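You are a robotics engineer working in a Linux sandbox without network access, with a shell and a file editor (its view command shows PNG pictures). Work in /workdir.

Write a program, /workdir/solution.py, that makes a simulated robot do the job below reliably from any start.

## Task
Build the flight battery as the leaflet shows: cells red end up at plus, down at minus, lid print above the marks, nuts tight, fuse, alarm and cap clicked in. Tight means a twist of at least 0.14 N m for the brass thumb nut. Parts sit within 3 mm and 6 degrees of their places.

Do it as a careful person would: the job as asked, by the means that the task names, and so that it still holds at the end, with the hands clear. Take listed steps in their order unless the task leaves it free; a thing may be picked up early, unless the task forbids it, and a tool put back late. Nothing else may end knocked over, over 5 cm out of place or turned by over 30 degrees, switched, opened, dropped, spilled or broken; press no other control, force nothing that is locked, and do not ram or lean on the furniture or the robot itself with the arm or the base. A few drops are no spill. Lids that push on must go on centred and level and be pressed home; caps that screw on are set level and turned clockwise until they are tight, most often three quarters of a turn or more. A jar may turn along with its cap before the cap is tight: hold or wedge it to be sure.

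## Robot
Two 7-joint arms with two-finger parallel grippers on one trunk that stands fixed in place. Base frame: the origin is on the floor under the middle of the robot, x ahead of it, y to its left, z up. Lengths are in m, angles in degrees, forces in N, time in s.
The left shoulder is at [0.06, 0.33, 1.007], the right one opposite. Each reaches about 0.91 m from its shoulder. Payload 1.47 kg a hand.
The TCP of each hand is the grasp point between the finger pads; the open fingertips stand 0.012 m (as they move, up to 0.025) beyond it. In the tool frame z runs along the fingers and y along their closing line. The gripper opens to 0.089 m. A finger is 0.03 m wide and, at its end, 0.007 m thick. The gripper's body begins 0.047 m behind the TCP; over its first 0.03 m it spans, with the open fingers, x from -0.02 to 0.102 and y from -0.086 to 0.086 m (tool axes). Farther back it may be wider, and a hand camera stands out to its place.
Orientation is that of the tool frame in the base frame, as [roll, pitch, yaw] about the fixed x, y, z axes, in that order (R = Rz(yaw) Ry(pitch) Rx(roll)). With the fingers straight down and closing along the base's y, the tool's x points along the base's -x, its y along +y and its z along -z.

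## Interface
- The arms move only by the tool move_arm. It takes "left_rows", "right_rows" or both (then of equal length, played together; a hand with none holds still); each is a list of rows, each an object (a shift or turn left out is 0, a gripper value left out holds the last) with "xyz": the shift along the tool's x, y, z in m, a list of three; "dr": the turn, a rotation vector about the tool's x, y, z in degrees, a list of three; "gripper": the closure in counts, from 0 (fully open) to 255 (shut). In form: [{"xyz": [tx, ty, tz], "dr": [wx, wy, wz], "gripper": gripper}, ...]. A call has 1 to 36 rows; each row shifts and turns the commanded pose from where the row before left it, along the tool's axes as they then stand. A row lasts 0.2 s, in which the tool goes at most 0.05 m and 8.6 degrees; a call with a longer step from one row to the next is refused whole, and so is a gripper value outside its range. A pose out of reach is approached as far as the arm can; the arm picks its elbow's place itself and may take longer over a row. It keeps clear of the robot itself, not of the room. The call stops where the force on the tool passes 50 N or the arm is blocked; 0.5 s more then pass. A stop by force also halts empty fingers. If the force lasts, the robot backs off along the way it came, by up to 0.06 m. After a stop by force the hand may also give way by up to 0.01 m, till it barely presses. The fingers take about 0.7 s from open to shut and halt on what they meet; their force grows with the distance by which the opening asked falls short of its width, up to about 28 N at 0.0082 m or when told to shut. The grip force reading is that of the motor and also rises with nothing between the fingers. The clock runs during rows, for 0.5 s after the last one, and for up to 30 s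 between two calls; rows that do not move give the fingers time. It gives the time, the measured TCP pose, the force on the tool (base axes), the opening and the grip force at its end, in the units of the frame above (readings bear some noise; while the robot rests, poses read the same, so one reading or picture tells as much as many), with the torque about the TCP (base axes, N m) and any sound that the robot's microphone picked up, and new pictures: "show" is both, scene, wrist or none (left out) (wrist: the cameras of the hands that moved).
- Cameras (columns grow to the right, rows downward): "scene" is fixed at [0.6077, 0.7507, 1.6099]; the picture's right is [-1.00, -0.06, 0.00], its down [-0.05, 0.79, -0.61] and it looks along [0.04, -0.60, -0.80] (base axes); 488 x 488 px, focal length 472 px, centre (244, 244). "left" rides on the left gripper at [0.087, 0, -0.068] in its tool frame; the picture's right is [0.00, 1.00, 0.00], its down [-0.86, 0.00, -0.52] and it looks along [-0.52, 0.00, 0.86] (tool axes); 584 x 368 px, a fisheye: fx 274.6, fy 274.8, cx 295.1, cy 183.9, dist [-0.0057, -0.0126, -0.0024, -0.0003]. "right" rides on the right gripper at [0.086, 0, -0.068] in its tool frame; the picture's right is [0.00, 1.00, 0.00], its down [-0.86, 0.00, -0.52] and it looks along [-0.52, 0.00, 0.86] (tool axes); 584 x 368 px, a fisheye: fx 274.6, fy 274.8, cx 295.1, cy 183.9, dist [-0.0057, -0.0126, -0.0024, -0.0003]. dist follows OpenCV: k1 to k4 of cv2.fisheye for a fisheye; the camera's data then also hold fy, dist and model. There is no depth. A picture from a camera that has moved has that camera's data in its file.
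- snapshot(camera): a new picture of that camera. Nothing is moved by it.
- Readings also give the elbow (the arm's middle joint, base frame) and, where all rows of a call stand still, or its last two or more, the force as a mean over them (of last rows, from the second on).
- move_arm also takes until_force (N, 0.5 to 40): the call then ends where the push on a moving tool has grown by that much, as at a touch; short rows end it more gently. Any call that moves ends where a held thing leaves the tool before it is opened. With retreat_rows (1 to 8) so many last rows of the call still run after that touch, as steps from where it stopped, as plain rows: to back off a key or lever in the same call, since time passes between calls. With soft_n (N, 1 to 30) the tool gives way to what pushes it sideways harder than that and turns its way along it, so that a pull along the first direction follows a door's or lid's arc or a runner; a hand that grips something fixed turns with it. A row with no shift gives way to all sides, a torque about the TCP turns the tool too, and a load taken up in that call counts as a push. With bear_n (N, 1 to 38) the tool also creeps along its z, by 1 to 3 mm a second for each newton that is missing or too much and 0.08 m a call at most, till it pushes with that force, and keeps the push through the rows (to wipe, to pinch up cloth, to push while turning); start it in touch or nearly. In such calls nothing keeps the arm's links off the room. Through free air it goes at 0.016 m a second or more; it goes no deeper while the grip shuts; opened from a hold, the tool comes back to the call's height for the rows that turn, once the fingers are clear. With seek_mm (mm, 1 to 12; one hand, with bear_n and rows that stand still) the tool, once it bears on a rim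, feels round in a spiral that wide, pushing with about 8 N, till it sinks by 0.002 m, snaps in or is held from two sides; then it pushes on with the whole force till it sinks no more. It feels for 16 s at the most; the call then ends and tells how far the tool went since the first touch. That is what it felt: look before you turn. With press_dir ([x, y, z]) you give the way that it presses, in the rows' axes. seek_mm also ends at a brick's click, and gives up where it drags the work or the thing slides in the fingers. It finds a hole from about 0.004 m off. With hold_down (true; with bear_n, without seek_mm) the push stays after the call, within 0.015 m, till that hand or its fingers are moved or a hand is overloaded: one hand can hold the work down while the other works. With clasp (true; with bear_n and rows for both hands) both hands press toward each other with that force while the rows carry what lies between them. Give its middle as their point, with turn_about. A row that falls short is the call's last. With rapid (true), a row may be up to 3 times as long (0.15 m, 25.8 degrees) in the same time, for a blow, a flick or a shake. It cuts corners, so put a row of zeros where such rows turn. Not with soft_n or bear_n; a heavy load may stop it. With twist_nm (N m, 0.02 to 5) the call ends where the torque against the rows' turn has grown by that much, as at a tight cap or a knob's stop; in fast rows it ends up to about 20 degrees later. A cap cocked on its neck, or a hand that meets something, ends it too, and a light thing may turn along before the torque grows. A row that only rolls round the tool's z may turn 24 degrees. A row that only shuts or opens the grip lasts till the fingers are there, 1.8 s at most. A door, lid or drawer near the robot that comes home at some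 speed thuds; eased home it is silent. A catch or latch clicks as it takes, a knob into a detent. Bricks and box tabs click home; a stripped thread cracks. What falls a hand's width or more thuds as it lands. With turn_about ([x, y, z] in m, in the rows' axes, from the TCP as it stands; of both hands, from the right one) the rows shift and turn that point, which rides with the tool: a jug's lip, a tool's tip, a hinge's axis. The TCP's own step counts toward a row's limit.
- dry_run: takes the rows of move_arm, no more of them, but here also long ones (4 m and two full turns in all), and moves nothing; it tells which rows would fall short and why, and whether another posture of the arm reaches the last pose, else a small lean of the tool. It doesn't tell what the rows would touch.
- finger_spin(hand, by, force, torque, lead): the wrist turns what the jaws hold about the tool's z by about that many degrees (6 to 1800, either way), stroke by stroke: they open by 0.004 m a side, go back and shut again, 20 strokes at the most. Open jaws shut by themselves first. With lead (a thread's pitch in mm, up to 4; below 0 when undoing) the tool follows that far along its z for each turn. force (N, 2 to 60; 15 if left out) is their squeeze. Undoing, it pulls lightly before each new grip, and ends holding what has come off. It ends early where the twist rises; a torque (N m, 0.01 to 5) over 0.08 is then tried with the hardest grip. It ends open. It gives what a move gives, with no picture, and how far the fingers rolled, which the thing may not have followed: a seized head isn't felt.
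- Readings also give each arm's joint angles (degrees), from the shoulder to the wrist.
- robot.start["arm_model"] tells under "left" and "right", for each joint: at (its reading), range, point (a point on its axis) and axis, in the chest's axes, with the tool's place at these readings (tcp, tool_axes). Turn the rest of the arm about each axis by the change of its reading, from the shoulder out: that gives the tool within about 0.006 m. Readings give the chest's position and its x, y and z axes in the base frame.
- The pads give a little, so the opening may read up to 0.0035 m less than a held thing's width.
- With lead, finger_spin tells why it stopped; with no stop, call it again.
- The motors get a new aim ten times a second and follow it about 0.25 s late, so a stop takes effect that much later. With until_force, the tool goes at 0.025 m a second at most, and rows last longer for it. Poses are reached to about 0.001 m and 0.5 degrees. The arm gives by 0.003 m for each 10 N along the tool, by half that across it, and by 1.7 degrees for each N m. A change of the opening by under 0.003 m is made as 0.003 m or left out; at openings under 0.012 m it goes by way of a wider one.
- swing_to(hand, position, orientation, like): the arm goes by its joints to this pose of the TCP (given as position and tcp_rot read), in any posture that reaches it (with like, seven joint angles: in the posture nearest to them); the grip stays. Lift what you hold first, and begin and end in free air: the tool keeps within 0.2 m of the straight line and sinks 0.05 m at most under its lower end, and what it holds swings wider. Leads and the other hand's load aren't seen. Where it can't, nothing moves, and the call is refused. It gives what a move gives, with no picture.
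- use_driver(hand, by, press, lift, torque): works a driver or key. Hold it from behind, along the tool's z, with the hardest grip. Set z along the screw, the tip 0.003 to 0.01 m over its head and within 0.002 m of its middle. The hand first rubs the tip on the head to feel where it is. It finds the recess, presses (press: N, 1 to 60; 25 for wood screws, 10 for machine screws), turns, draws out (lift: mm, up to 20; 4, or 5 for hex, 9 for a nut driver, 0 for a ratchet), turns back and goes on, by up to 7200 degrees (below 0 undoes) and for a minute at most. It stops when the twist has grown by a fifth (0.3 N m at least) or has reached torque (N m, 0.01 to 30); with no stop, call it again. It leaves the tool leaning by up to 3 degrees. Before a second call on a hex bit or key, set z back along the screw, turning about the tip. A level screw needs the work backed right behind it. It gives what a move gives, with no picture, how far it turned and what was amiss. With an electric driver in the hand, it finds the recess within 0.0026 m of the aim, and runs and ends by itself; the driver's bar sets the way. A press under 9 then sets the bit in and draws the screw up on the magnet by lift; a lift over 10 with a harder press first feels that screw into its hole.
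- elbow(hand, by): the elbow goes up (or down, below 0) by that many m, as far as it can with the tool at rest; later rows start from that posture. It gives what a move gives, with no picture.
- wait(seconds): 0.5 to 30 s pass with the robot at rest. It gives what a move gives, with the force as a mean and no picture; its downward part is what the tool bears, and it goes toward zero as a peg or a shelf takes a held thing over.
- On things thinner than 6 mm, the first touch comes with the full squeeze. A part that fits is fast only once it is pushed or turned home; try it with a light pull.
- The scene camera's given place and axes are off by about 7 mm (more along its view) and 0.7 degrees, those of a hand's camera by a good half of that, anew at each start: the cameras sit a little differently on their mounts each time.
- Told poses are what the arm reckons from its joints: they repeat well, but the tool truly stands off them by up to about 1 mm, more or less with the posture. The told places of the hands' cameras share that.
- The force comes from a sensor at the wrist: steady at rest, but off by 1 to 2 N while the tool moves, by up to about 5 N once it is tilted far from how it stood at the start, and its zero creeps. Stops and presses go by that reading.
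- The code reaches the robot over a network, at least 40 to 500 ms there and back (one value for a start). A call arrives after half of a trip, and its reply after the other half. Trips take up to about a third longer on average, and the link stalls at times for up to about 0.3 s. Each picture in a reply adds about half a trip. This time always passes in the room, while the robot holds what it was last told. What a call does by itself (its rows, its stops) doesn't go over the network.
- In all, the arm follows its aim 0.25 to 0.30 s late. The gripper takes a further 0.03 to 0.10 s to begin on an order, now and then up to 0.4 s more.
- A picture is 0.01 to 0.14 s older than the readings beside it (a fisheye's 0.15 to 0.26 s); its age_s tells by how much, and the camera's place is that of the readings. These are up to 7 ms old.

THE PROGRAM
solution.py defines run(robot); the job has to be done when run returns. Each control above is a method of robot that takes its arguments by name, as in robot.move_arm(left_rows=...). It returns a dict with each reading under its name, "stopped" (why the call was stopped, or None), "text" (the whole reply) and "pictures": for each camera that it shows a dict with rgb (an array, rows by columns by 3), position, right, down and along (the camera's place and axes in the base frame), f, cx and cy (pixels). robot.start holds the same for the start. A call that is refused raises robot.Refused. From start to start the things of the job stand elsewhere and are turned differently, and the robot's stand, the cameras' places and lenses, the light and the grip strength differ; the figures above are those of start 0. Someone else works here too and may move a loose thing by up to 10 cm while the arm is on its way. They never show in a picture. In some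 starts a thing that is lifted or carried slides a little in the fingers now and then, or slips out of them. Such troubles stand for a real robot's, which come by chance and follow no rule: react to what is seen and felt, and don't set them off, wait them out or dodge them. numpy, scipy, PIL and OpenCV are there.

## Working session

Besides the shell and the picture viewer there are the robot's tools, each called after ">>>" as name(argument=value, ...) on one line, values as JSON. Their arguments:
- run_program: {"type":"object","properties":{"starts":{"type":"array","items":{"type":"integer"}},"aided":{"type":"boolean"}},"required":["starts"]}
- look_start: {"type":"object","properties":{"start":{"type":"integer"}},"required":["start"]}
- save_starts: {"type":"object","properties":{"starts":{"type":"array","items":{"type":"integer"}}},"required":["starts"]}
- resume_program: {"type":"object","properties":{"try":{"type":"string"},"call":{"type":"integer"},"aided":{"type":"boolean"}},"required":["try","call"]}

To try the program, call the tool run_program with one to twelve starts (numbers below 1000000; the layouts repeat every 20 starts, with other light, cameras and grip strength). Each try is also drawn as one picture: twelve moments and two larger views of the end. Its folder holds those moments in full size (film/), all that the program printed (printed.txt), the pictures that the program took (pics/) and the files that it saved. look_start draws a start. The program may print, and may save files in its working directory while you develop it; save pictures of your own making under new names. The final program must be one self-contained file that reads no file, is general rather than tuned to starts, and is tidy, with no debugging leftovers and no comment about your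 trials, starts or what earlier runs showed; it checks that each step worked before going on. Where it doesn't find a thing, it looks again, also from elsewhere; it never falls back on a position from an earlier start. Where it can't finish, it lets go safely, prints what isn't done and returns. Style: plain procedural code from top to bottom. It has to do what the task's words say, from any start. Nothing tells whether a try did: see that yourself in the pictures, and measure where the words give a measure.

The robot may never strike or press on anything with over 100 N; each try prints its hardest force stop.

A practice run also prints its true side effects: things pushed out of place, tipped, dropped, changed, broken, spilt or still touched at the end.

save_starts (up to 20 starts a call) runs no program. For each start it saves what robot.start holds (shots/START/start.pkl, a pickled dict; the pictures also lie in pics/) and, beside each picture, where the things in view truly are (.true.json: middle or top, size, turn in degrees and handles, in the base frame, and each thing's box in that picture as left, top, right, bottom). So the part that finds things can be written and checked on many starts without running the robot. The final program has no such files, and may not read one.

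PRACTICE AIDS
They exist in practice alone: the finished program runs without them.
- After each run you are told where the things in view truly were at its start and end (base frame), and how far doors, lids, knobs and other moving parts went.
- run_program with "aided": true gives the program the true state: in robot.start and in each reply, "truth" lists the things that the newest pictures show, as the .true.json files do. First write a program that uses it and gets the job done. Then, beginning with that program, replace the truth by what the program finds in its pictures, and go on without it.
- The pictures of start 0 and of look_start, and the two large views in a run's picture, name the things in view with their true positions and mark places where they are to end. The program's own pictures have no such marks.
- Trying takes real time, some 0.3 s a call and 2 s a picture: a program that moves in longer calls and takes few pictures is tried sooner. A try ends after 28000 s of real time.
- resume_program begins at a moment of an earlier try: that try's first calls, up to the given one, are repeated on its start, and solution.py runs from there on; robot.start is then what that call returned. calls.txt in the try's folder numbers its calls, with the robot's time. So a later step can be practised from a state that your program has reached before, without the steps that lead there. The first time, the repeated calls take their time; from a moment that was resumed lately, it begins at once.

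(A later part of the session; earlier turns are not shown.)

```bash
cd /workdir/dev; cat src/f_handling.py
```

```text
# ---------------------------------------------------------------- taking stock

STOCK = {"tray": 1, "rack": 1, "base": 1, "lid": 1, "panel": 2, "cell": 6, "grid": 1,
         "fuse": 1, "cap": 1, "link": 3, "nut": 2, "alarm": 1}
OPEN = 0.0888
HELD_DOUBT = spread((1.5, 0.25, 1.5), (0.5, 3, 0.7))  # in the tool's axes: a held thing slides and turns along the pads
PACK_DOUBT = spread((2, 2, 0.7), (0.1, 0.1, 1))
VIEW_DOUBTS = [spread(0.15, 0.05), spread(1.5, 0.3)]  # of the working hand's camera and of the other one


def of_kind(kind):
    return [thing for thing in things if thing["kind"] == kind]


def from_above(hand, x, y, height, heading=0):
    """The tool pose whose camera looks straight down on a place on the hand's own side."""
    return aimed(pointing(-heading * side_of(hand), 31), np.array([x, y * side_of(hand), TABLE]), height)


def calibrate_camera(robot, hand):
    for x, y in ((0.55, 0.55), (0.75, 0.55), (0.55, 0.2), (0.65, 0.4)):
        if travel(robot, hand, from_above(hand, x, y, 0.35)):
            views = []
            for width in (0.012, 0.044, OPEN):
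                set_opening(robot, hand, width)
                views += pictures(robot, hand)
            if calibrate(hand, views):
                return True
    return False


def look_over_table(robot, aside):
    views = []
    for hand in (hand for hand in HANDS if hand not in holding):
        park(robot, OTHER[hand])
        set_opening(robot, hand, OPEN)
        for x, y, heading in ((0.6, 0.42, 0), (0.82, 0.38, 0), (0.79, 0.12, 15), (0.58, 0.12, 15)):
            if any(travel(robot, hand, from_above(hand, x - aside, y + aside, height, heading)) for height in (0.29, 0.34)):
                views += pictures(robot, hand)
        park(robot, hand)
    return views


def is_there(group, views, doubt, least=0.55):
    """Whether the pictures show a group of things about where it should be; it is measured on the way."""
    before = [thing["pose"] for thing in group]
    views = views_of(views, middle_of(group[0]), group[0]["shape"]["radius"])
    (good, count), = measure([group], views, [doubt], [spread(1, 0.3)] * len(views),
                             NARROW_REACHES if is_small(group[0]) else WIDE_REACHES)
    there = good > least * (count + 10)
    for thing, pose in zip(group, before):
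        thing["pose"] = thing["pose"] if there else pose
    return there


def host_of(place):
    return next(thing for thing in of_kind(place["host"]) if "fitted" in thing)


def place_pack(pose):
    """Puts the base level on the table at a pose, and all fitted parts on their seats."""
    base, = of_kind("base")
    base["pose"] = frame((*pose[:2, 3], TABLE), turn_onto(pose[:3, 2], Z) @ pose[:3, :3])
    for kind in ("grid", "lid", None):
        for thing in things:
            if thing.get("fitted") and kind in (thing["kind"], None):
                thing["pose"] = host_of(thing["fitted"])["pose"] @ thing["fitted"]["pose"]


def pack_with(host=None):
    """The fitted parts that show where the pack is, with this one or else the top one first."""
    place_pack(of_kind("base")[0]["pose"])
    parts = [thing for kind in ("lid", "grid", "base") for thing in of_kind(kind) if "fitted" in thing]
    return sorted(parts, key=lambda thing: thing is not host)


def find_pack(views):
    """Finds the pack as far as it is built, after it may have been pushed aside."""
    if is_there(pack_with(), views, PACK_DOUBT):
        return
    parts, before = pack_parts(), of_kind("base")[0]["pose"]
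    kind = f"pack of {len(parts)}"
    BLOCKS[kind] = [{**block, "mid": carry(inverse(before) @ part["pose"], block["mid"])}
                    for part in sorted(parts, key=lambda part: list(BLOCKS).index(part["kind"]))
                    for block in part["shape"]["blocks"]]
    things[:] = all_but(*parts)
    expect(views, things)
    found = search(kind, views, before[:3, 3], 0.2)
    things.extend(parts)
    pose = require(found, "the pack is not to be seen")["pose"]
    place_pack(pose @ frame(rotation=turn(Z, 180 * (pose[:3, 0] @ before[:3, 0] < 0))))


def find_leaflet(views):
    """Adds the leaflet, which leans at the back of the table, to what the hands keep off."""
    if not of_kind("leaflet") and (foot := white_border(views, 0.424)) is not None:
        things.append(new_thing("leaflet", foot @ frame(rotation=turn(Y, 30))))


def take_stock(robot, aside):
    """Looks over the whole table, and finds all that is not where it was or has not been found yet."""
    views = look_over_table(robot, aside)
    find_leaflet(views)
    things[:] = [thing for thing in things if "fitted" in thing or thing["kind"] == "leaflet"
                 or is_there([thing], views, PACK_DOUBT if stands_level(thing["kind"]) else spread(1, 1))]
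    if pack_parts():
        find_pack(views)
    expect(views, things)
    for kind, count in STOCK.items():
        side = {"tray": -1, "rack": 1}.get(kind, 0)
        while len(of_kind(kind)) < count and (thing := search(kind, views, np.array([0.7, 0.35 * side]), 0.33 if side else 1)):
            things.append(thing)
            for view in views:
                paint(view, thing)
    boards = [thing for thing in things if thing["kind"] in BOARDS]
    measure([[board] for board in boards], views, [spread((8, 8, 0.3), (0.2, 0.2, 4))] * len(boards), reaches=(6, 4, 3, 2))
    for thing in boards + all_but(*boards, *pack_parts(), *of_kind("leaflet")):
        ground(thing)


def close_views(robot, thing, count):
    """Pictures of a thing from nearby and from different sides."""
    spot, views = middle_of(thing), []
    marks = carry(thing["pose"], thing["shape"]["skin"])
    marks = marks[marks[:, 2] > spot[2]]
    marks = marks[::max(len(marks) // 30, 1)]

    def wish(sights):
        earlier = [unit(view["camera"][:3, 3] - spot) for view in views]
        return 4 * np.abs(sights[:, 2] - 0.7) + sum(4 * np.maximum(sights @ sight - 0.4, 0) for sight in earlier)

    for hand in sorted(HANDS, key=lambda hand: np.linalg.norm(shoulder(hand) - spot)):
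        if len(views) < count and hand not in holding:
            park(robot, OTHER[hand])
            set_opening(robot, hand, OPEN)
            while len(views) < count and take_viewpoint(robot, hand, viewpoints(
                    hand, spot, 0.135 + 0.45 * thing["shape"]["radius"], wish, marks, all_but(thing))):
                views += pictures(robot, hand)
    return views


def ground(thing):
    """Takes a thing that seems to be nearly at rest on the table or a board to be quite so. One that has
    nothing to lean on may seem further off."""
    shape, pose = thing["shape"], thing["pose"]
    flat = settled(shape, pose)
    tilt, sink = angle_between(flat[2, :3], pose[2, :3]) * DEGREE, carry(flat, shape["middle"])[2] - middle_of(thing)[2]
    props = cloud_of(all_but(thing))
    alone = gap(shape, pose, props[props[:, 2] > carry(pose, shape["corners"])[:, 2].min() + 4 * MM]) > 4 * MM
    standing_plate = thing["kind"] == "panel" and abs(flat[2, 1]) < 0.9
    if max(tilt / (5 * DEGREE), tilt * shape["radius"] / (3 * MM), abs(sink) / (3 * MM)) < (2 if alone else 1):
        thing["pose"] = shifted(pose, sink * Z) if standing_plate else flat
    else:
        thing["pose"] = shifted(pose, np.clip(-height_of(shape, pose), 0, 2 * MM) * Z)


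def inspect(robot, thing):
    """Finds a loose thing's pose from nearby, also if it has been shifted. Gives the pictures."""
    kind = thing["kind"]
    for _ in range(3):
        views, spot = close_views(robot, thing, 2 if kind in ("cell", "panel") else 3), middle_of(thing)
        require(views, f"no camera gets near the {kind}")
        things[:] = all_but(thing)
        expect(views, things)
        found = thing_near(kind, views, spot, [thing["pose"]])
        if found["match"] < 0.4 or found["fit"] < 0.55:
            found = require(search(kind, views, spot, 0.14), f"the {kind} is not where it was")
        thing["pose"] = found["pose"]
        things.append(thing)
        ground(thing)
        if np.linalg.norm(middle_of(thing) - spot) < 0.03:
            return views
    raise Setback(f"the {kind} does not stay put")


# ---------------------------------------------------------------- taking and setting down

def feel_way(robot, hand, goal, force=5):
    """Moves to a pose, slowly at the end, until it is there or something is felt. Gives the distance left."""
    way = goal[:3, 3] - tool(hand)[:3, 3]
    if np.linalg.norm(way) < 9 * MM or not move(robot, hand, shifted(goal, -6 * MM * unit(way)), pace=3 * MM,
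                                                until_force=force):
        move(robot, hand, goal, pace=1 * MM, until_force=force)
    return (goal[:3, 3] - tool(hand)[:3, 3]) @ unit(way)


def commanded(hand):
    return aims.get(hand, tool(hand))


def rise(robot, hand, height):
    """Draws open fingers up and off what is between them."""
    pose = commanded(hand)
    move(robot, hand, shifted(pose, height * way_out(pose)), pace=0.01)


def tilt_in(robot, hand, stand):
    """Gets the fingers round a plate that is as wide as they open: one goes down beside it and pushes it square,
    then the other is rolled down and pressed past its far edge."""
    tip = frame((0, OPEN / 2, tip_at(OPEN)))

    def rolled(aside, depth, angle):
        return stand @ tip @ frame((0, aside * MM, depth), turn(X, angle)) @ inverse(tip)

    move(robot, hand, rolled(4, -0.02, 5), pace=0.01)
    depth = 2 * MM - feel_way(robot, hand, rolled(4, 2 * MM, 5), 2.5)
    move(robot, hand, *[rolled(-3 - k / 4, depth, 5 - k) for k in range(6)], pace=MM)
    move(robot, hand, rolled(-9, depth + 3 * MM, 0), rolled(-9, depth, 0), pace=0.5 * MM, until_force=20)


def hover(robot, hand, stand, opening):
    """Brings the hand to just over a stand, wide open if there is room for that. Gives whether it got there."""
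    for width, height in product((OPEN, opening), (0.05, 0.08)):
        pose = shifted(stand, height * way_out(stand))
        if hand_room(width, pose, obstacles(hand)) > 3 * MM:
            set_opening(robot, hand, width)
            if travel(robot, hand, pose):
                return True
    return False


def grasp(robot, thing, plan, views):
    """Takes hold of a thing as planned, after a last look from just above it."""
    hand, grip, kind = plan["hand"], plan["grip"], thing["kind"]
    shunned.append(plan)
    sounds.clear()
    park(robot, OTHER[hand])
    require(hover(robot, hand, thing["pose"] @ plan["pick"], plan["opening"]), f"there is no clear way to the {kind}")
    last, expected = pictures(robot, hand), thing["pose"]
    (good, count), = measure([[thing]], last, [spread(2, 2)], reaches=NARROW_REACHES if is_small(thing) else WIDE_REACHES)
    thing["pose"] = expected
    require(good >= 0.45 * count, f"the {kind} is not where it was")
    measure([[thing]], last + views, [spread(3, 4)], [spread(0.15, 0.05)] + [spread(0.8, 0.3)] * len(views))
    ground(thing)
    stand = thing["pose"] @ plan["pick"]
    set_opening(robot, hand, plan["opening"])
    move(robot, hand, shifted(stand, 0.04 * way_out(stand)))
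    if grip["width"] > OPEN:
        tilt_in(robot, hand, stand)
    left = 0 if grip["width"] > OPEN else feel_way(robot, hand, stand)
    if left < 2.5 * MM:
        if left > 0.7 * MM:
            rise(robot, hand, 0.7 * MM)
        set_opening(robot, hand, squeeze_of(grip))
    width = readings[hand + "_gripper_width"]
    if left >= 2.5 * MM or not max(squeeze_of(grip) + 1.5 * MM, grip["width"] - 4 * MM) < width < grip["width"] + 5 * MM:
        let_go(robot, hand, plan["opening"])
        raise Setback(f"the fingers did not close on the {kind}")
    off = twist_between(tool(hand), stand)[:3] * (1, 0, 1)
    holding[hand] = {"thing": thing, "grip": grip, "pose": frame(off) @ inverse(grip["pose"])}


def pick(robot, thing, plan, views):
    hand = plan["hand"]
    grasp(robot, thing, plan, views)
    thing["origin"] = tool(hand) @ holding[hand]["pose"]
    require(not move(robot, hand, shifted(commanded(hand), 0.016 * Z), pace=4 * MM)
            and not move(robot, hand, raised(hand, commanded(hand), 0.025), pace=0.01), f"the {thing['kind']} is stuck")


def let_go(robot, hand, opening):
    holding.pop(hand, None)
    set_opening(robot, hand, opening)
    rise(robot, hand, 0.045)


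def tool_for(hand, goal):
    """The tool pose that has the held thing at a goal."""
    return goal @ inverse(holding[hand]["pose"])


def follow_slide(hand, views):
    """Finds by its colours how the held thing has slid and turned between the pads."""
    thing, pads = holding[hand]["thing"], tool(hand) @ frame(0.015 * Z)
    expect(views, all_but(thing))
    score, steps = scorer(thing["shape"], views, middle_of(thing)), np.arange(-3, 4)
    for shift, angle in ((4 * MM, 12 * DEGREE), (2 * MM, 4 * DEGREE), (1 * MM, 1.5 * DEGREE)):
        slides = twisted(np.array([(x * shift, 0, z * shift, 0, a * angle, 0) for x, z, a in product(steps, repeat=3)]))
        poses = pads @ slides @ inverse(pads) @ thing["pose"]
        thing["pose"] = poses[score(poses)[0].argmax()]


def centred(pose, grip):
    """The nearest pose in the tool frame that has the grip's pinch square and midway between the pads."""
    axis = pose[:3, :3] @ grip["axis"]
    rotation = turn_onto(axis, np.sign(axis[1]) * Y) @ pose[:3, :3]
    return frame(carry(pose, grip["spot"]) * (1, 0, 1) - rotation @ grip["spot"], rotation)


def measure_held(hand, views, others=(), doubts=()):
    """Measures the held thing in the fingers, and other groups with it. Gives the share of each that fits."""
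    thing, results = holding[hand]["thing"], []
    thing["pose"] = tool(hand) @ centred(holding[hand]["pose"], holding[hand]["grip"])
    before = [other["pose"] for other in things]
    for slid in (False, True):
        if slid:
            set_poses(before)
            follow_slide(hand, views)
        fits = measure([[thing], *others], views, [HELD_DOUBT, *doubts], VIEW_DOUBTS[:len(views)], WIDE_REACHES,
                       [tool(hand)[:3, :3]] + [np.eye(3)] * len(others))
        results.append((fits[:, 0] / (fits[:, 1] + 5), [other["pose"] for other in things]))
        if results[0][0][0] > 0.72 and apart(thing["pose"], tool(hand) @ holding[hand]["pose"]) < 2 * MM:
            break
    shares, poses = max(results, key=lambda result: result[0][0])
    set_poses(poses if shares[0] > 0.3 else before)
    holding[hand]["pose"] = inverse(tool(hand)) @ thing["pose"]
    return shares


def set_poses(poses):
    for thing, pose in zip(things, poses):
        thing["pose"] = pose


def set_down(robot, hand, goal, release):
    """Carries the held thing to a goal on the table and leaves it there."""
    require(any(travel(robot, hand, shifted(tool_for(hand, goal), height * Z)) for height in (0.04, 0.08)),
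            "there is no clear way to set a part down")
    measure_held(hand, pictures(robot, hand))
    stand = tool_for(hand, goal)
    stand = shifted(stand, max(MM - height_of(hand_shape(round(release / MM)), stand), -0.5 * MM) * Z)
    move(robot, hand, shifted(stand, 0.035 * Z))
    feel_way(robot, hand, stand, 4)
    let_go(robot, hand, release)


def transfer(robot, thing, views, plan):
    """Takes a thing and sets it down as planned."""
    pick(robot, thing, require(plan, f"no grip on the {thing['kind']} is within reach"), views)
    set_down(robot, plan["hand"], plan["goal"], plan["release"])
    shunned.pop()


def hand_over(robot, thing, views, first, second, meeting):
    """Lifts a thing with one hand and passes it to the other."""
    hand = first["hand"]
    pick(robot, thing, first, views)
    require(travel(robot, hand, tool_for(hand, meeting)), f"there is no clear way to pass the {thing['kind']} on")
    measure_held(hand, pictures(robot, hand))
    grasp(robot, thing, second, [])
    let_go(robot, hand, first["opening"])
    park(robot, hand)


def free_shift(thing, cloud, cost_of):
    """The cheapest shift over the table on which a thing meets nothing."""
    margin = min(gap(thing["shape"], thing["pose"], cloud), 0.01) - MM
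    shifts = [x * X + y * Y for x, y in product(np.arange(-17, 18) * 8 * MM, repeat=2)
              if x > min(FRONT + 0.03 - middle_of(thing)[0], -MM)]
    return next(shift for shift in sorted(shifts, key=cost_of) if all(
        gap(thing["shape"], shifted(thing["pose"], share * shift), cloud) > margin for share in np.arange(8, 0, -1) / 8))


def slide(robot, thing, riders, cost_of):
    """Takes hold of a thing and slides it, with what it bears, by the cheapest shift that is free.
    Gives whether there was one."""
    shift = free_shift(thing, cloud_of(all_but(thing, *riders)), cost_of)
    plan = shift.any() and plan_transfer(thing, shifted(thing["pose"], shift)[None], np.zeros(1), riders=riders)
    if plan:
        grasp(robot, thing, plan, [])
        hand, before = plan["hand"], thing["pose"]
        move(robot, hand, shifted(commanded(hand), shift), pace=5 * MM, until_force=15)
        for rider in riders:
            rider["pose"] = thing["pose"] @ inverse(before) @ rider["pose"]
        let_go(robot, hand, plan["release"])
    return bool(plan)


def make_room(robot, thing):
    """Slides the pack away from a part that has fallen beside it. Gives whether it did."""
    (base,), skin = of_kind("base"), cloud_of([thing])

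    def cost_of(shift):
        pose = shifted(base["pose"], shift)
        astray = np.maximum(np.abs(pose[:2, 3] - (0.6, 0)) - (0.055, 0.1), 0).sum()
        return 0.3 * np.linalg.norm(shift) + 5 * astray - gap(base["shape"], pose, skin, 0.1)

    beside = gap(base["shape"], base["pose"], skin, 0.1) < 0.06 and skin[:, 2].min() < TABLE + 0.012
    return beside and slide(robot, base, [part for part in pack_parts() if part is not base], cost_of)


def beyond_reach(spot):
    """How much too far out a place lies for an upright hand."""
    return max(min(np.linalg.norm((spot - shoulder(hand))[:2]) for hand in HANDS) - 0.68, 0)


def fingertip_on(spot, rotation):
    """The pose in which the shut fingers touch a spot with their lowest part."""
    corners = np.array(list(product((-15, 15), (-7, 7), [tip_at(0) / MM - 1]))) * MM
    weights = np.exp(-(corners @ rotation[2]) / (2 * MM))
    return frame(spot, rotation) @ frame(-weights @ corners / weights.sum())


def drag(robot, thing):
    """Draws a fallen part with shut fingertips to where a hand has more room to take it."""
    cloud, spot = cloud_of(all_but(thing)), middle_of(thing)
    tall, low = cloud[cloud[:, 2] > TABLE + 0.03][::5, :2], cloud[cloud[:, 2] > spot[2]][::5]
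    shift = free_shift(thing, cloud, lambda shift: (
        abs(np.linalg.norm(shift) - 0.03) + 5 * (beyond_reach(spot + shift) + max(0.57 - spot[0] - shift[0], 0))
        - 4 * min(np.linalg.norm(tall - (spot + shift)[:2], axis=1).min(), 0.12)
        - 4 * gap(thing["shape"], shifted(thing["pose"], shift), low, 0.025)))
    require(shift.any(), f"there is no room to draw the {thing['kind']} along")
    top = spot + (0.2 - cast(thing["shape"]["blocks"], carry(inverse(thing["pose"]), spot + 0.2 * Z),
                             -thing["pose"][2:3, :3])[0].clip(0, 0.2)) * Z
    stands = np.array([fingertip_on(top, pointing(heading, lean, roll)) for heading, lean, roll in
                       product(range(-180, 180, 20), (5, 20, 35, 50, 65), range(-180, 180, 30))])
    options = [(cost, hand, stand) for hand in HANDS
               for cost, stand in zip(effort(hand, frame(2 * MM * Z) @ stands, 0, shift + 0.04 * Z), stands) if cost < np.inf]
    for _, hand, stand in sorted(options, key=lambda option: option[0]):
        if all(gap(hand_shape(0), shifted(stand, share * shift), cloud) > 2 * MM for share in (0, 0.5, 1)):
            park(robot, OTHER[hand])
            if readings[hand + "_gripper_width"] > 2 * MM:
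                set_opening(robot, hand, 0)
            if travel(robot, hand, shifted(stand, 0.04 * Z)):
                move(robot, hand, shifted(stand, 0.012 * Z), pace=0.01)
                move(robot, hand, shifted(stand, -8 * MM * Z), pace=1.5 * MM, until_force=3)
                move(robot, hand, shifted(tool(hand), shift), pace=4 * MM, bear_n=5, press_dir=(-tool(hand)[2, :3]).tolist())
                thing["pose"] = shifted(thing["pose"], shift)
                return rise(robot, hand, 0.04)
    raise Setback(f"no hand gets at the {thing['kind']}")


def put_away(robot, hand):
    """Lifts the held thing clear and sets it down on a free place. A long part may go back where it was."""
    thing, grip, cloud = holding[hand]["thing"], holding[hand]["grip"], obstacles(hand)
    stands = [shifted(commanded(hand), height * Z) for height in (0, 0.03, 0.06, 0.09, 0.12)]
    move(robot, hand, next((stand for stand in stands if room_at(hand, stand, cloud) > 0.015), stands[-1]), pace=5 * MM)
    park(robot, OTHER[hand])
    measure_held(hand, pictures(robot, hand))
    goals, costs = staging_choices(thing, thing.get("up", Z), middle_of(thing))
    if not is_small(thing) and "origin" in thing:
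        as_it_lay, more_costs = staging_choices(thing, settled(thing["shape"], thing["origin"])[2, :3], middle_of(thing))
        goals = np.r_[goals, as_it_lay, [thing["origin"]]]
        costs = np.r_[costs, more_costs + 10, 0 if thing["kind"] == "panel" else 10]
    stands = tool_for(hand, goals)
    _, best, release = best_stand(hand, grip, stands, goals, cloud_of(all_but(thing)),
                                  costs + effort(hand, stands, grip["width"]), 40)
    require(best is not None, f"the {thing['kind']} cannot be set down")
    set_down(robot, hand, goals[best], release)
```

```bash
cd /workdir/dev; cat t39.py; echo ------; cat fake.py; echo -----; cat ed.py; cat build.sh full.sh
```

```text
from t9 import *
import dbg, prog as P
np.set_printoptions(precision=3,suppress=True,linewidth=200)
L=sorted(glob.glob('/workdir/runs/035_start512/state*')); f=min(L,key=lambda x:abs(int(x[-8:-4])-505)); s=dbg.restore(f); holding.clear(); print(f,s['name'])
for o in things:
    if 'fitted' not in o or o['kind']=='base': print(dbg.fmt(o))
t,=of_kind('grid'); place=[p for p in s['seats'] if p['kind']=='grid'][0]
goals=host_of(place)['pose']@place['pose']@symmetries('grid'); way=side_step(place)+(STATIONS['grid'][0]+25)*MM*Z
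for hand in HANDS:
    pl=plans_at(hand,t,[g for g in grips_of('grid') if g['fitting']],goals,way); print(hand,[(round(p['cost'],1),round(lean(p['goal']@p['grip']['pose']))) for p in pl])
    pl=plans_at(hand,t,[g for g in grips_of('grid') if g['fitting']],pick_variants(t),0.07*Z); print(' pick',[(round(p['cost'],1),round(lean(p['goal']@p['grip']['pose']))) for p in pl])
st,c=staging_choices(t,Z,goals[0][:3,3]); print(np.c_[st[::8,:2,3],c[::8]])
t0=time.time(); r=plan_handover(t,goals,way); print(dbg.fmt(r),time.time()-t0)
A=plans_at('right',t,grips_of('grid',True),pick_variants(t),0.07*Z); B=plans_at('left',t,[g for g in grips_of('grid') if g['fitting']],goals,way)
for a in A:
  print(a['grip']['spot']*1000,a['grip']['pose'][:3,2].round(2),a['grip']['pose'][:3,0].round(1),round(a['cost'],1),end=' : ')
  for b in B:
    sh=[hand_shape(round(p['opening']/MM)) for p in (a,b)]
    print('%.0f'%(1000*gap(sh[0],a['grip']['pose'],carry(b['grip']['pose'],sh[1]['skin']))),end=' ')
  print()
for b in B: print(b['grip']['pose'][:3,2].round(2),b['grip']['pose'][:3,0].round(1))
------
# kinematics-only harness: real planning code, perfect vision, synthetic layouts (seed>=20) or the cached ones (<20)
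import os; os.environ['OMP_NUM_THREADS']=os.environ['OPENBLAS_NUM_THREADS']='1'
import sys,pickle,time,traceback,collections,numpy as np,cv2
cv2.setNumThreads(1)
import prog as P, dbg
from prog import *
S0={k:v for k,v in pickle.load(open('/workdir/shots/0/start.pkl','rb')).items() if k!='pictures'}
def cached(n): return [new_thing(k,p) for k,p in pickle.load(open('cache/things%d.pkl'%n,'rb'))]
def yawed(spot,yaw): return frame(spot,turn(Z,yaw))@frame(-np.array(spot))
def free(t):
    c=carry(t['pose'],t['shape']['corners']); m=middle_of(t)
    return c[:,0].min()>0.484 and c[:,0].max()<(0.9 if is_small(t) else 1.0) and m[0]<0.9 and np.abs(c[:,1]).max()<0.62 and gap(t['shape'],t['pose'],(lambda q:q[q[:,2]>c[:,2].min()+0.002])(cloud_of(things)))>0.003
def flat_on(t):
    c=carry(t['pose'],t['shape']['corners'])
    for b in things:
        if b['kind'] in BOARDS:
            e=(np.abs(carry(inverse(b['pose']),c)[:,:2])-b['shape']['blocks'][0]['half'][:2]).max(1)
            if e.min()<0.002 and e.max()>0 and (t['kind']=='base' or e.mean()>-0.01) or t['kind']=='base' and e.min()<0.004: return False
    return True
def layout(seed):
    rng=np.random.default_rng(seed); things.clear(); c=rng.uniform(-0.17,0.2)
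    if seed<20: things[:]=cached(seed); [ground(t) for t in things]; return
    R,L=cached(rng.integers(20)),cached(rng.integers(20))
    for src,kind,y in((R,'tray',0.55*c-0.28),(L,'rack',0.5*c+0.28)):
        b=[t for t in src if t['kind']==kind][0]
        new=frame((rng.uniform(0.655,0.745),y+rng.uniform(-0.035,0.035),TABLE),turn(Z,-90+rng.uniform(-16,16)))
        for t in src: t['pose']=new@inverse(b['pose'])@t['pose'] if t is not b else t['pose']
        b['pose']=new; things.append(b)
    things.append(new_thing('leaflet',frame((rng.uniform(0.9,0.97),c,TABLE),turn(Z,rng.uniform(-10,10)))@frame(rotation=turn(Y,30))))
    rack=of_kind('rack')[0]; loose=[]
    for t in L:
        loc=carry(inverse(rack['pose']),middle_of(t))*1000
        held=t['kind']=='cell' and min(np.hypot(loc[0]-x,loc[1]-y) for x in(-60,0,60) for y in(-110,-45))<5
        if t['kind']=='panel' or held: things.append(t)
        elif t['kind']=='cell': loose.append(t)
    base=new_thing('base',frame((rng.uniform(0.6,0.71),0.6*c+0.02+rng.uniform(-0.03,0.03),TABLE),turn(Z,rng.uniform(0,360))))
    for t in [base]+[t for k in('lid','grid','fuse','alarm','cap','link','nut') for t in R if t['kind']==k]+loose:
        p0=t['pose']; m=middle_of(t)
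        if t['kind']=='alarm' and m[1]>0.2: p0=shifted(p0,middle_of(things[0])-m); m=middle_of(things[0])
        for k in range(400):
            p=p0 if k==0 and rng.random()<0.5 else shifted(yawed(m,rng.uniform(0,360))@p0,np.r_[rng.uniform(-1,1,2)*((0.02 if t is base else 0.08)+0.0005*k),0])
            t['pose']=settled(t['shape'],p)
            if free(t) and flat_on(t): break
        else: raise Exception('no place')
        things.append(t)
class Fake:
    class Refused(Exception): pass
    def __init__(s): s.start=dict(S0); s.r=dict(S0); s.hits=collections.Counter(); s.calls=0
    def put(s,h,a,pose=None):
        p=chain(h,a[None])[0][0] if pose is None else pose
        s.r[h+'_joint angles']=list(a); s.r[h+'_position']=list(p[:3,3]); s.r[h+'_tcp_rot']=list(Rotation.from_matrix(p[:3,:3]).as_euler('xyz',degrees=True))
    def check(s,h,A,poses,w):
        cloud=obstacles(h); who=[f.name for f in traceback.extract_stack() if f.filename.endswith('prog.py') and f.name not in('move','swing','travel','<genexpr>','set_opening','feel_way')][-1]
        if who in('drag','tilt_in','press_home'): return
        sh=hand_shape(round(w/MM))
        for a,p in zip(A,poses):
            for what,g,lim in(('hand',min(gap(sh,p,cloud,0.002),height_of(sh,p)),-2*MM),('arm',arm_gap(h,a,cloud),-0.015),
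                ('held',gap(holding[h]['thing']['shape'],p@holding[h]['pose'],cloud,0.002) if h in holding and who not in('slide','pick') else 1,-2.5*MM)):
                if g<lim: key='%s:%s:%s'%(what,who,STEP[0]); s.hits[key]=max(s.hits[key],round(-g*1000))
    def reply(s,stopped=None): s.calls+=1; return {**s.r,'stopped':stopped}
    def wait(s,seconds): return s.reply()
    def move_arm(s,left_rows=None,right_rows=None,**kw):
        h='left' if left_rows else 'right'; rows=left_rows or right_rows; p=tool(h); a=joints(h)
        if 'gripper' in rows[0]:
            w=np.interp(rows[0]['gripper'],(0,64,128,192,220,255),(88.8,66.8,44,22.1,12,0))*MM
            if sys._getframe(2).f_code.co_name=='grasp' and w<shunned[-1]['grip']['width'] and shunned[-1]['grip']['width']<=OPEN+MM and abs(w-squeeze_of(shunned[-1]['grip']))<MM: w=shunned[-1]['grip']['width']
            s.r[h+'_gripper_width']=w; s.check(h,[a],[p],w); return s.reply()
        poses=[]
        for r in rows: p=p@twisted(np.r_[r['xyz'],np.radians(r['dr'])]); poses.append(p)
        A=[]; poses=poses[::-1][::2][::-1]
        for p in poses:
            (b,),(ok,)=solve_joints(h,p[None],a[None])
            if not ok and apart(chain(h,b[None])[0][0],p)>0.004: s.hits['short:%s:%s'%(sys._getframe(2).f_code.co_name,STEP[0])]+=1; s.put(h,b); return s.reply()
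            a=b; A.append(a)
        s.check(h,A,poses,s.r[h+'_gripper_width']); s.put(h,a,poses[-1]); return s.reply()
    def swing_to(s,hand,position,orientation,like):
        s.put(hand,np.array(like),frame(position,Rotation.from_euler('xyz',orientation,degrees=True).as_matrix())); return s.reply()
    def finger_spin(s,**kw): return s.reply('rose to the torque')
STEP=['']; EV=[]
def patch():
    P.pictures=lambda robot,*hands:[{'camera':tool(h)@CAMERA,'hand':h} for h in hands]
    P.measure=lambda groups,*a,**k:np.full((len(groups),2),100.)
    P.expect=P.follow_studs=lambda *a:None; P.is_there=P.calibrate=lambda *a:True
    P.thing_near=lambda kind,views,spot,g:{'pose':g[0],'match':1,'fit':1}
    P.take_stock=lambda robot,aside:P.look_over_table(robot,aside)
    P.read_marks=lambda base,views:[1,0,1,0,1,0]
    P.measure_held=lambda hand,views,others=(),doubts=():np.ones(2)
    def sits(thing,place,*a): thing['pose']=over(place,place['pose'],0); return True
    P.sits=sits; P.press=lambda *a:sounds.append('snap') or 0
    def lower(robot,hands,place,local): move(robot,hands[0],tool_for(hands[0],over(place,local,STATIONS[place['kind']][-1]*MM))); move(robot,hands[0],tool_for(hands[0],over(place,local,PROUD.get(place['kind'],0)))); sounds.append('snap')
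    P.lower_in=lower
    sd=P.set_down
    def set_down(robot,hand,goal,release):
        t=holding[hand]['thing']; sd(robot,hand,goal,release); t['pose']=settled(t['shape'],t['pose'])
    P.set_down=set_down
    def wrap(n,f):
        def g(*a,**k):
            if n=='advance': STEP[0]=a[1]['kind']
            elif n!='require': EV.append('%s:%s'%(n,STEP[0]))
            try: return f(*a,**k)
            except Setback as e:
                if not hasattr(e,'seen'): e.seen=1; EV.append('!'+str(e))
                raise
        setattr(P,n,g)
    for n in('advance','require','transfer','hand_over','drag','make_room'): wrap(n,getattr(P,n))
def one(seed):
    for d in(readings,aims,holding,homes,mounts): d.clear()
    readings.update(S0); layout(seed); r=Fake(); EV.clear(); STEP[0]='start'; t0=time.time(); mounts.update(left=np.eye(4),right=np.eye(4))
    try: P.run(r)
    except Exception: print(traceback.format_exc()[-500:])
    ev=collections.Counter(EV); b=of_kind('base')[0]['pose']
    print(seed,'%.0fs'%(time.time()-t0),'%.2f,%.2f,%d'%(*b[:2,3],np.degrees(np.arctan2(b[1,0],b[0,0]))%180),' '.join(k.replace('transfer:','')+('x%d'%n if n>1 else '') for k,n in ev.items() if k!='transfer:start' or n>1),dict(r.hits) or '',flush=True)
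if __name__=='__main__':
    patch()
    for seed in eval(sys.argv[1]): one(seed)
-----
import sys
def rep(f,a,b,n=1):
    p='/workdir/dev/src/'+[x for x in __import__('os').listdir('/workdir/dev/src') if x.startswith(f+'_')][0]
    s=open(p).read(); assert s.count(a)==n,(f,s.count(a),a[:80]); open(p,'w').write(s.replace(a,b))
def redef(f,name,new):
    import re
    p='/workdir/dev/src/'+[x for x in __import__('os').listdir('/workdir/dev/src') if x.startswith(f+'_')][0]
    s=open(p).read(); m=re.search(r'^def %s\(.*?(?=\n\n\n|\n*\Z)'%name,s,re.S|re.M); assert m,name
    open(p,'w').write(s[:m.start()]+new.strip('\n')+s[m.end():])
#!/bin/sh
cd /workdir/dev && cat src/[a-z]_*.py > prog.py
#!/bin/bash
cd /workdir/dev; ./build.sh
cat > /workdir/solution.py <<EOT
import sys; sys.path.insert(0,'/workdir/dev')
import dbg
def run(robot): dbg.run(robot)
EOT
```

```bash
cd /workdir/dev; ./build.sh; timeout 500 python3 t39.py 2>&1 | tail -70
```

```text
/workdir/runs/035_start512/state0508.pkl advance
leaflet[1043.9  206.4  874.2] up[-0.5   0.    0.87] yaw-7.1
tray[ 696.8 -130.6  748. ] up[-0. -0.  1.] yaw-86.4 m0.69 f0.88
rack[690.3 358.4 750. ] up[ 0. -0.  1.] yaw-105.7 m0.70 f0.53
lid[ 811.4 -123.3  758. ] up[-0. -0.  1.] yaw-86.3 m0.86 f0.92
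panel[734.2 345.9 792.5] up[ 0.   -0.02  1.  ] yaw-105.6 m0.74 f0.66
panel[801.8 326.5 792.5] up[ 0.   -0.02  1.  ] yaw-105.6 m0.75 f0.76
fuse[ 600.  -301.6  744. ] up[ 0. -1.  0.] yaw74.8 m0.65 f0.91
cap[ 612.6 -115.7  753. ] up[-0.  1.  0.] yaw-56.7 m0.83 f0.81
link[ 542.7 -258.7  753.2] up[-0.18  0.06  0.98] yaw-153.2 m0.78 f0.77
link[ 877.3 -107.5  748. ] up[-0.  0.  1.] yaw99.9 m0.82 f0.88
link[553.8 -27.1 756. ] up[-0. -0.  1.] yaw-82.8 m0.86 f0.84
nut[ 606.7 -169.5  755.5] up[ 0. -0.  1.] yaw179.8 m0.84 f0.87
nut[507.3 -34.7 751.5] up[ 0.49 -0.1  -0.87] yaw27.9 m0.64 f0.57
alarm[666.  -86.9 754.8] up[ 0.  1. -0.] yaw-175.4 m0.48 f0.71
base[612.1  90.4 800. ] up[0. 0. 1.] yaw-50.1 m0.79 f0.80
grid[ 670.  -389.9  752.5] up[ 0. -0.  1.] yaw-130.3 m0.72 f0.88
left [(np.float64(0.1), 0), (np.float64(0.1), 0), (np.float64(0.6), 24), (np.float64(0.6), 24)]
 pick []
right []
 pick [(np.float64(0.1), 0), (np.float64(0.1), 0), (np.float64(1.7), 24), (np.float64(1.7), 24)]
[[ 0.73   0.12   1.114]
 [ 0.61  -0.45   2.571]
 [ 0.67  -0.45   3.621]
 [ 0.73  -0.39   2.241]
 [ 0.67   0.15   2.991]
 [ 0.73  -0.45   3.921]
 [ 0.61   0.18   2.698]
 [ 0.55  -0.42   3.603]
 [ 0.67  -0.39   6.441]]
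None 1.1806936264038086
[-68.   0.   5.] [ 0.  0. -1.] [-1.  0.  0.] 0.3 : -31 -23 -13 -30 
[-68.   0.   5.] [ 0.  0. -1.] [ 1. -0.  0.] 0.3 : -31 -23 -18 -30 
[68.  0.  5.] [ 0.  0. -1.] [-1.  0.  0.] 0.3 : -23 -31 -20 -20 
[68.  0.  5.] [ 0.  0. -1.] [ 1. -0.  0.] 0.3 : -23 -31 -22 -24 
[-45.   0.   5.] [ 0.  0. -1.] [ 1. -0.  0.] 0.4 : -31 -23 -14 -30 
[-45.   0.   5.] [ 0.  0. -1.] [-1.  0.  0.] 0.4 : -31 -23 -6 -30 
[45.  0.  5.] [ 0.  0. -1.] [ 1. -0.  0.] 0.4 : -23 -31 -23 -29 
[45.  0.  5.] [ 0.  0. -1.] [-1.  0.  0.] 0.4 : -23 -31 -23 -29 
[ 0.  0. -1.] [-1.  0.  0.]
[ 0.  0. -1.] [ 1. -0.  0.]
[-0.41  0.   -0.91] [ 0.9  0.  -0.4]
[-0.41  0.   -0.91] [-0.9  0.   0.4]
```

```bash
cd /workdir/dev; cat src/d_motion.py
```

```text
# ---------------------------------------------------------------- the arms

BENT_BACK = -30  # the sixth joint's angle beyond which the wrist counts as bent far back


def joints(hand):
    return np.array(readings[hand + "_joint angles"], float)


def shoulder(hand):
    return np.add(readings["chest position"], readings["arm_model"][hand]["point"][0])


def side_of(hand):
    return np.sign(shoulder(hand)[1])


def chain(hand, angles):
    """For rows of joint angles: the tool's poses, and a point on each joint's axis with that axis."""
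    model = readings["arm_model"][hand]
    poses = np.tile(frame(readings["chest position"], np.transpose(readings["chest axes"])), (len(angles), 1, 1))
    axes, points = unit(np.array(model["axis"])), np.array(model["point"])
    turns = twisted(np.pad((angles - model["at"])[..., None] * DEGREE * axes, ((0, 0), (0, 0), (3, 0))))
    turns[..., :3, 3] = points - np.einsum("nkij,kj->nki", turns[..., :3, :3], points)
    pivots, directions = np.zeros((2, len(angles), 7, 3))
    for k in range(7):
        pivots[:, k], directions[:, k] = poses[:, :3] @ np.r_[points[k], 1], poses[:, :3, :3] @ axes[k]
        poses = poses @ turns[:, k]
    return poses @ frame(model["tcp"], np.transpose(model["tool_axes"])), pivots, directions


def stretch(hand, poses):
    """The share of its length that the arm needs for these tool poses."""
    along = poses[..., :3, 2]
    flange = poses[..., :3, 3] - 0.247 * along - shoulder(hand)
    depth = (flange * along).sum(-1)
    return np.hypot(depth, np.linalg.norm(flange - depth[..., None] * along, axis=-1) - 0.076) / 0.649


def solve_joints(hand, poses, angles, easing=0):
    """Joint angles for the poses from these first guesses, and which of them succeeded. So many of the first
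    steps also ease the elbow up."""
    low, high = (np.array(readings["arm_model"][hand]["range"]) + (7, -7)).T
    limits = np.minimum(low, angles), np.maximum(high, angles)
    for step in range(32):
        reached, pivots, axes = chain(hand, angles)
        error = np.c_[poses[:, :3, 3] - reached[:, :3, 3],
                      0.2 * turn_vector(poses[:, :3, :3] @ reached[:, :3, :3].swapaxes(1, 2))]
        slopes = np.concatenate([np.cross(axes, reached[:, None, :3, 3] - pivots), 0.2 * axes], 2) * DEGREE
        wish = np.zeros_like(angles)
        if step < easing:
            wish[:, 2], wish[:, 6] = -0.4 * angles[:, 2], np.clip(angles[:, 6], -155, 155) - angles[:, 6]
        rest = error - np.einsum("nk,nki->ni", wish, slopes)
        change = wish + (slopes @ np.linalg.solve(slopes.swapaxes(1, 2) @ slopes + 3e-8 * np.eye(6), rest[..., None]))[..., 0]
        largest = np.abs(change).max(1, keepdims=True)
        if largest.max() < 0.05:
            break
        angles = np.clip(angles + change * 25 / np.maximum(largest, 25), *limits)
    return angles, np.linalg.norm(error, axis=1) < MM


def posture(hand, pose):
    """An easy posture for a tool pose, or None."""
    if stretch(hand, pose) > 0.992:
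        return None
    out = pose[:3, 3] - 0.247 * pose[:3, 2] - shoulder(hand)
    heading = np.arctan2(out[1], out[0]) / DEGREE * readings["arm_model"][hand]["axis"][0][2]
    lean = np.arcsin(pose[:3, 2] @ unit(out * (1, 1, 0))) / DEGREE
    guess = np.array([heading, 15, 0, 95, 0, 70 - lean, 0])
    (reached,), _, (axes,) = chain(hand, guess[None])
    left = reached[:3, :3].T @ pose[:3, :3]
    roll = np.arctan2(left[1, 0] - left[0, 1], left[0, 0] + left[1, 1]) / DEGREE * np.sign(axes[6] @ reached[:3, 2])
    rolls = [roll] if abs(roll) < 120 else [roll, roll - 360 * np.sign(roll)]
    angles, solved = solve_joints(hand, np.array([pose] * len(rolls)),
                                  np.array([np.r_[guess[:6], np.clip(roll, -160, 160)] for roll in rolls]), 22)
    return min(angles[solved], key=strain, default=None)


def strain(angles):
    """A cost for a posture that is twisted, stretched or near a joint's end."""
    return (abs(angles[2]) + max(abs(angles[4]) - 60, 0) + 2 * max(abs(angles[6]) - 140, 0)
            + max(50 - angles[3], 0) + max(angles[3] - 155, 0) + max(BENT_BACK - angles[5], 0) / 2) / 30


def arm_balls(hand, angles):
    """Centres and radii of balls that cover an arm from its elbow to the gripper."""
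    (pose,), (pivots,), _ = chain(hand, angles[None])
    centres = np.r_[np.linspace(pivots[3], pivots[5], 6), carry(pose, np.outer((-0.19, -0.25), Z))]
    return centres, np.array([0.075, 0.065, 0.06, 0.06, 0.06, 0.07, 0.05, 0.055])


# ---------------------------------------------------------------- keeping clear

def cloud_of(bodies):
    return np.concatenate([np.zeros((0, 3))] + [carry(body["pose"], body["shape"]["skin"]) for body in bodies])


def arm_skin(hand, angles):
    centres, radii = arm_balls(hand, angles)
    return (centres[:, None] + radii[:, None, None] * SIGHTS[::2]).reshape(-1, 3)


def obstacles(hand):
    """Points on all that a hand must keep off, the other arm included."""
    held, other = [holding[hand]["thing"]] if hand in holding else [], OTHER[hand]
    return np.r_[cloud_of(all_but(*held) + [hand_thing(other)]), arm_skin(other, joints(other))]


def gap(shape, pose, cloud, enough=0.04):
    """The room between a body and a cloud of points, up to what is enough."""
    points = carry(inverse(pose), cloud)
    points = points[(np.abs(points - shape["middle"]) < shape["half"] + enough).all(1)]
    return min([enough] + [distance_to(block, points).min() for block in shape["blocks"]
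                           if len(points) and block["colour"] != "hole"])


def arm_gap(hand, angles, cloud):
    centres, radii = arm_balls(hand, angles)
    apart = np.sqrt(((cloud[::3, None] - centres) ** 2).sum(2).min(0))
    return (np.minimum(apart, centres[:, 2] - TABLE) - radii).min()


def room_at(hand, pose, cloud):
    """The room round a hand and what it holds at a tool pose."""
    bodies = [(hand_thing(hand)["shape"], pose)]
    if hand in holding:
        bodies.append((holding[hand]["thing"]["shape"], pose @ holding[hand]["pose"]))
    return min(min(gap(shape, at, cloud), height_of(shape, at)) for shape, at in bodies)


# ---------------------------------------------------------------- moving

def squeeze_of(grip):
    """The opening to ask for the full grip."""
    return max(grip["width"] - 9 * MM, 0)


def note(reply):
    """Takes in a reply's readings. What a hand holds goes along with it, as long as it keeps the fingers apart."""
    readings.update({name: value for name, value in reply.items() if name != "pictures"})
    sounds.append(str(reply.get("heard")))
    for hand, hold in list(holding.items()):
        thing = hold["thing"]
        thing["pose"] = tool(hand) @ hold["pose"]
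        if readings[hand + "_gripper_width"] < squeeze_of(hold["grip"]) + 1.2 * MM:
            del holding[hand]
            things[:] = things if "fitted" in thing else all_but(thing)
            raise Setback(f"the {thing['kind']} slipped out of the fingers")
    return reply


def rows_through(start, poses, pace):
    """Rows that lead through the poses, and the pose in which they end. Each makes up for the last one's rounding."""
    rows, at = [], start
    for begin, end in zip([start, *poses], poses):
        twist = twist_between(begin, end)
        count = int(max(np.linalg.norm(twist[:3]) / pace, np.linalg.norm(twist[3:]) / DEGREE / 7)) + 1
        for pose in begin @ twisted(np.outer(np.arange(1, count + 1) / count, twist)):
            step = twist_between(at, pose)
            rows.append({"xyz": step[:3].round(4).tolist(), "dr": np.degrees(step[3:]).round(1).tolist()})
            at = at @ twisted(np.r_[rows[-1]["xyz"], np.radians(rows[-1]["dr"])])
    return rows, at


def move(robot, hand, *poses, pace=0.03, **guard):
    """Moves the tool straight through the poses; gives why it stopped early, or None. Rows count from the
    commanded pose, about which the measured one scatters, so that pose is kept track of."""
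    rows, end = rows_through(aims.pop(hand, tool(hand)), poses, pace)
    for first in range(0, len(rows), 36):
        stopped = note(robot.move_arm(**{hand + "_rows": rows[first:first + 36]}, **guard))["stopped"]
        if stopped:
            return stopped
    if apart(end, tool(hand)) < 3 * MM:
        aims[hand] = end @ twisted(twist_between(end, tool(hand)) * np.repeat((0.25, 0.7), 3))
    return None


def set_opening(robot, hand, width):
    counts = np.interp(-width / MM, (-88.8, -66.8, -44, -22.1, -12, 0), (0, 64, 128, 192, 220, 255))
    note(robot.move_arm(**{hand + "_rows": [{"gripper": round(counts)}]}))


def raised(hand, pose, height):
    """A pose that much higher, and nearer to the shoulder where the arm would be too short."""
    pose = shifted(pose, height * Z)
    inward = unit((shoulder(hand) - pose[:3, 3]) * (1, 1, 0))
    return shifted(pose, inward * min(height, 0.7 * max(stretch(hand, pose) - 0.97, 0)))


def straight_is_clear(hand, start, end, cloud, margin):
    twist = twist_between(start, end)
    count = int(np.linalg.norm(twist[:3]) / 0.02 + np.linalg.norm(twist[3:]) / DEGREE / 8) + 1
    return all(room_at(hand, start @ twisted(twist * k / count), cloud) > margin for k in range(1, count))


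def swing_is_clear(hand, start, end, cloud):
    count = int(np.abs(end - start).max() / 5) + 4
    path = np.linspace(start, end, count)
    return all(room_at(hand, pose, cloud) > 0.022 and arm_gap(hand, angles, cloud) > 0.005
               for angles, pose in zip(path, chain(hand, path)[0]))


def exits(hand, pose, angles, cloud, margin):
    """Poses in free air that a straight line joins with this one, upward or toward the hand's own side,
    each with its distance and its posture."""
    homeward = unit((parking(hand)[:3, 3] - pose[:3, 3]) * (1, 1, 0))
    steps = (0, 0), (0.04, 0), (0.09, 0), (0.15, 0), (0.22, 0), (0.04, 0.08), (0.1, 0.14)
    ends = np.array([raised(hand, shifted(pose, aside * homeward), height) for height, aside in steps])
    postures, solved = solve_joints(hand, ends, np.array([angles] * len(ends)))
    postures[0], solved[0] = angles, True
    return [(apart(pose, end), end, at) for end, at in zip(ends[solved], postures[solved])
            if room_at(hand, end, cloud) > 0.025 and arm_gap(hand, at, cloud) > 0.005
            and straight_is_clear(hand, pose, end, cloud, margin)]


def route(hand, goal):
    """A clear way to a pose: where to rise to, where to swing to and in which posture. None if there is none."""
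    start, cloud = tool(hand), obstacles(hand)
    room, room_there, final = room_at(hand, start, cloud), room_at(hand, goal, cloud), posture(hand, goal)
    if final is None or room_there < min(room, 0):
        return None
    margin = min(room, room_there, 0.012) - 3 * MM
    if (np.abs(final - joints(hand)).max() < 25 and np.linalg.norm(twist_between(start, goal)[3:]) < 25 * DEGREE
            and straight_is_clear(hand, start, goal, cloud, margin)):
        return start, None, None
    pairs = product(exits(hand, start, joints(hand), cloud, margin), exits(hand, goal, final, cloud, margin))
    for (_, rise, first), (_, top, last) in sorted(pairs, key=lambda pair: np.hypot(pair[0][0], pair[1][0])):
        if swing_is_clear(hand, first, last, cloud):
            return rise, top, last
    return None


def apart(one, other):
    return np.linalg.norm(one[:3, 3] - other[:3, 3])


def swing(robot, hand, pose, angles):
    """Moves by the joints to a pose in a posture, in pieces so that the arm keeps to the way that was checked.
    Where a piece is refused, or might be swung in another posture, the tool is led along the same curve.
    Gives why it stopped early, or None."""
    pieces = int(np.abs(angles - joints(hand)).max() / (50 if hand in holding else 130)) + 1
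    path = np.linspace(joints(hand), angles, 10 * pieces + 1)
    poses = np.r_[chain(hand, path[:-1])[0], [pose]]
    for end in range(10, len(path), 10):
        reply, euler = None, Rotation.from_matrix(poses[end, :3, :3]).as_euler("xyz", degrees=True)
        aims.pop(hand, None)
        if path[end, 5] > BENT_BACK:
            with suppress(robot.Refused):
                reply = note(robot.swing_to(hand=hand, position=poses[end, :3, 3].tolist(), orientation=euler.tolist(),
                                            like=path[end].tolist()))
        if stopped := reply["stopped"] if reply else move(robot, hand, *poses[end - 9:end + 1]):
            return stopped
    return None


def travel(robot, hand, goal, make_way=True):
    """Brings the tool to a pose through free air; the other arm steps aside if it has to."""
    way, other = route(hand, goal), OTHER[hand]
    if way is None:
        return make_way and not is_parked(other) and park(robot, other) and travel(robot, hand, goal, False)
    rise, top, angles = way
    stopped = ((apart(rise, tool(hand)) > MM and move(robot, hand, rise))
               or (top is not None and swing(robot, hand, top, angles))
               or ((top is None or apart(top, goal) > MM) and move(robot, hand, goal)))
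    return not stopped and apart(tool(hand), goal) < 4 * MM


def pointing(heading, lean, roll=0):
    """The fingers down and leaning toward a heading; with no roll the camera is on that side."""
    return turn(Z, heading) @ turn(Y, -lean) @ np.diag([1.0, -1, -1]) @ turn(Z, roll)


def parking(hand):
    return frame((0.42, 0.5 * side_of(hand), 1.0), pointing(0, 15))


def is_parked(hand):
    return apart(tool(hand), parking(hand)) < 0.02


def park(robot, hand):
    return hand not in holding and (is_parked(hand) or travel(robot, hand, parking(hand), False))


# ---------------------------------------------------------------- looking

CAMERA = frame((0.0865, 0, -0.068), np.transpose([(0, 1, 0), (-0.8556, 0, -0.5177), (-0.5177, 0, 0.8556)]))


def pictures(robot, *hands):
    """Fresh pictures from the hands' cameras, taken at rest."""
    note(robot.wait(seconds=0.5))
    return [view_from(hand, robot.snapshot(camera=hand)["pictures"][hand]) for hand in hands]


def aimed(rotation, spot, distance, above=0):
    """The tool pose whose camera sees the spot at a distance, so many degrees above the picture's middle."""
    return frame(spot - rotation @ carry(CAMERA, turn(X, above) @ Z * distance), rotation)


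def viewpoints(hand, spot, distance, wish, marks, others, reserved=()):
    """Tool poses with room, best first, from which the camera sees the marks past the other things.
    The wish gives the cost of each direction from the spot to the camera."""
    out = spot - shoulder(hand)
    ahead = np.arctan2(out[1], out[0]) / DEGREE
    rotations = [pointing(ahead, 0, roll) for roll in range(-150, 151, 30)]
    rotations += [pointing(ahead + side, lean, roll) for side in range(-160, 181, 20) for lean in (15, 30, 45, 60, 72)
                  for roll in (range(-150, 181, 30) if lean < 50 else (0, -40, 40, -80, 80)) if abs(side) + lean < 190]
    choices = list(product(rotations, (1, 1.25, 1.6), (-5, 8, 20)))
    poses = np.array([aimed(rotation, spot, distance * scale, above) for rotation, scale, above in choices])
    eyes = (poses @ CAMERA)[:, :3, 3]
    turning = np.linalg.norm(turn_vector(poses[:, :3, :3] @ tool(hand)[:3, :3].T), axis=1)
    across = np.maximum(side_of(hand) * (spot[1] - poses[:, 1, 3] + 0.1 * poses[:, 1, 2]) + 0.04, 0)
    costs = wish(unit(eyes - spot)) + 0.3 * turning + 25 * across * (OTHER[hand] in holding)
    costs += [3 * scale + abs(above - 8) / 40 for _, scale, above in choices]
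    usable = np.flatnonzero((stretch(hand, poses) < 0.98) & (poses[:, 2, 3] > TABLE + 0.045))
    cloud, found = np.r_[obstacles(hand), cloud_of(reserved)], []
    for k in usable[np.argsort(costs[usable])]:
        while found and min(found)[0] <= costs[k]:
            yield poses[found.pop(found.index(min(found)))[1]]
        if room_at(hand, poses[k], cloud) > 0.025 and (hidden := blocked(eyes[k], marks, others).mean()) < 0.7:
            angles = posture(hand, poses[k])
            if angles is not None and strain(angles) < 2.5 and arm_gap(hand, angles, cloud) > 0.02:
                found.append((costs[k] + 3 * hidden + 0.3 * strain(angles), k))
    yield from (poses[k] for _, k in sorted(found))


def take_viewpoint(robot, hand, poses):
    return any(travel(robot, hand, pose, False) for _, pose in zip(range(5), poses))
```

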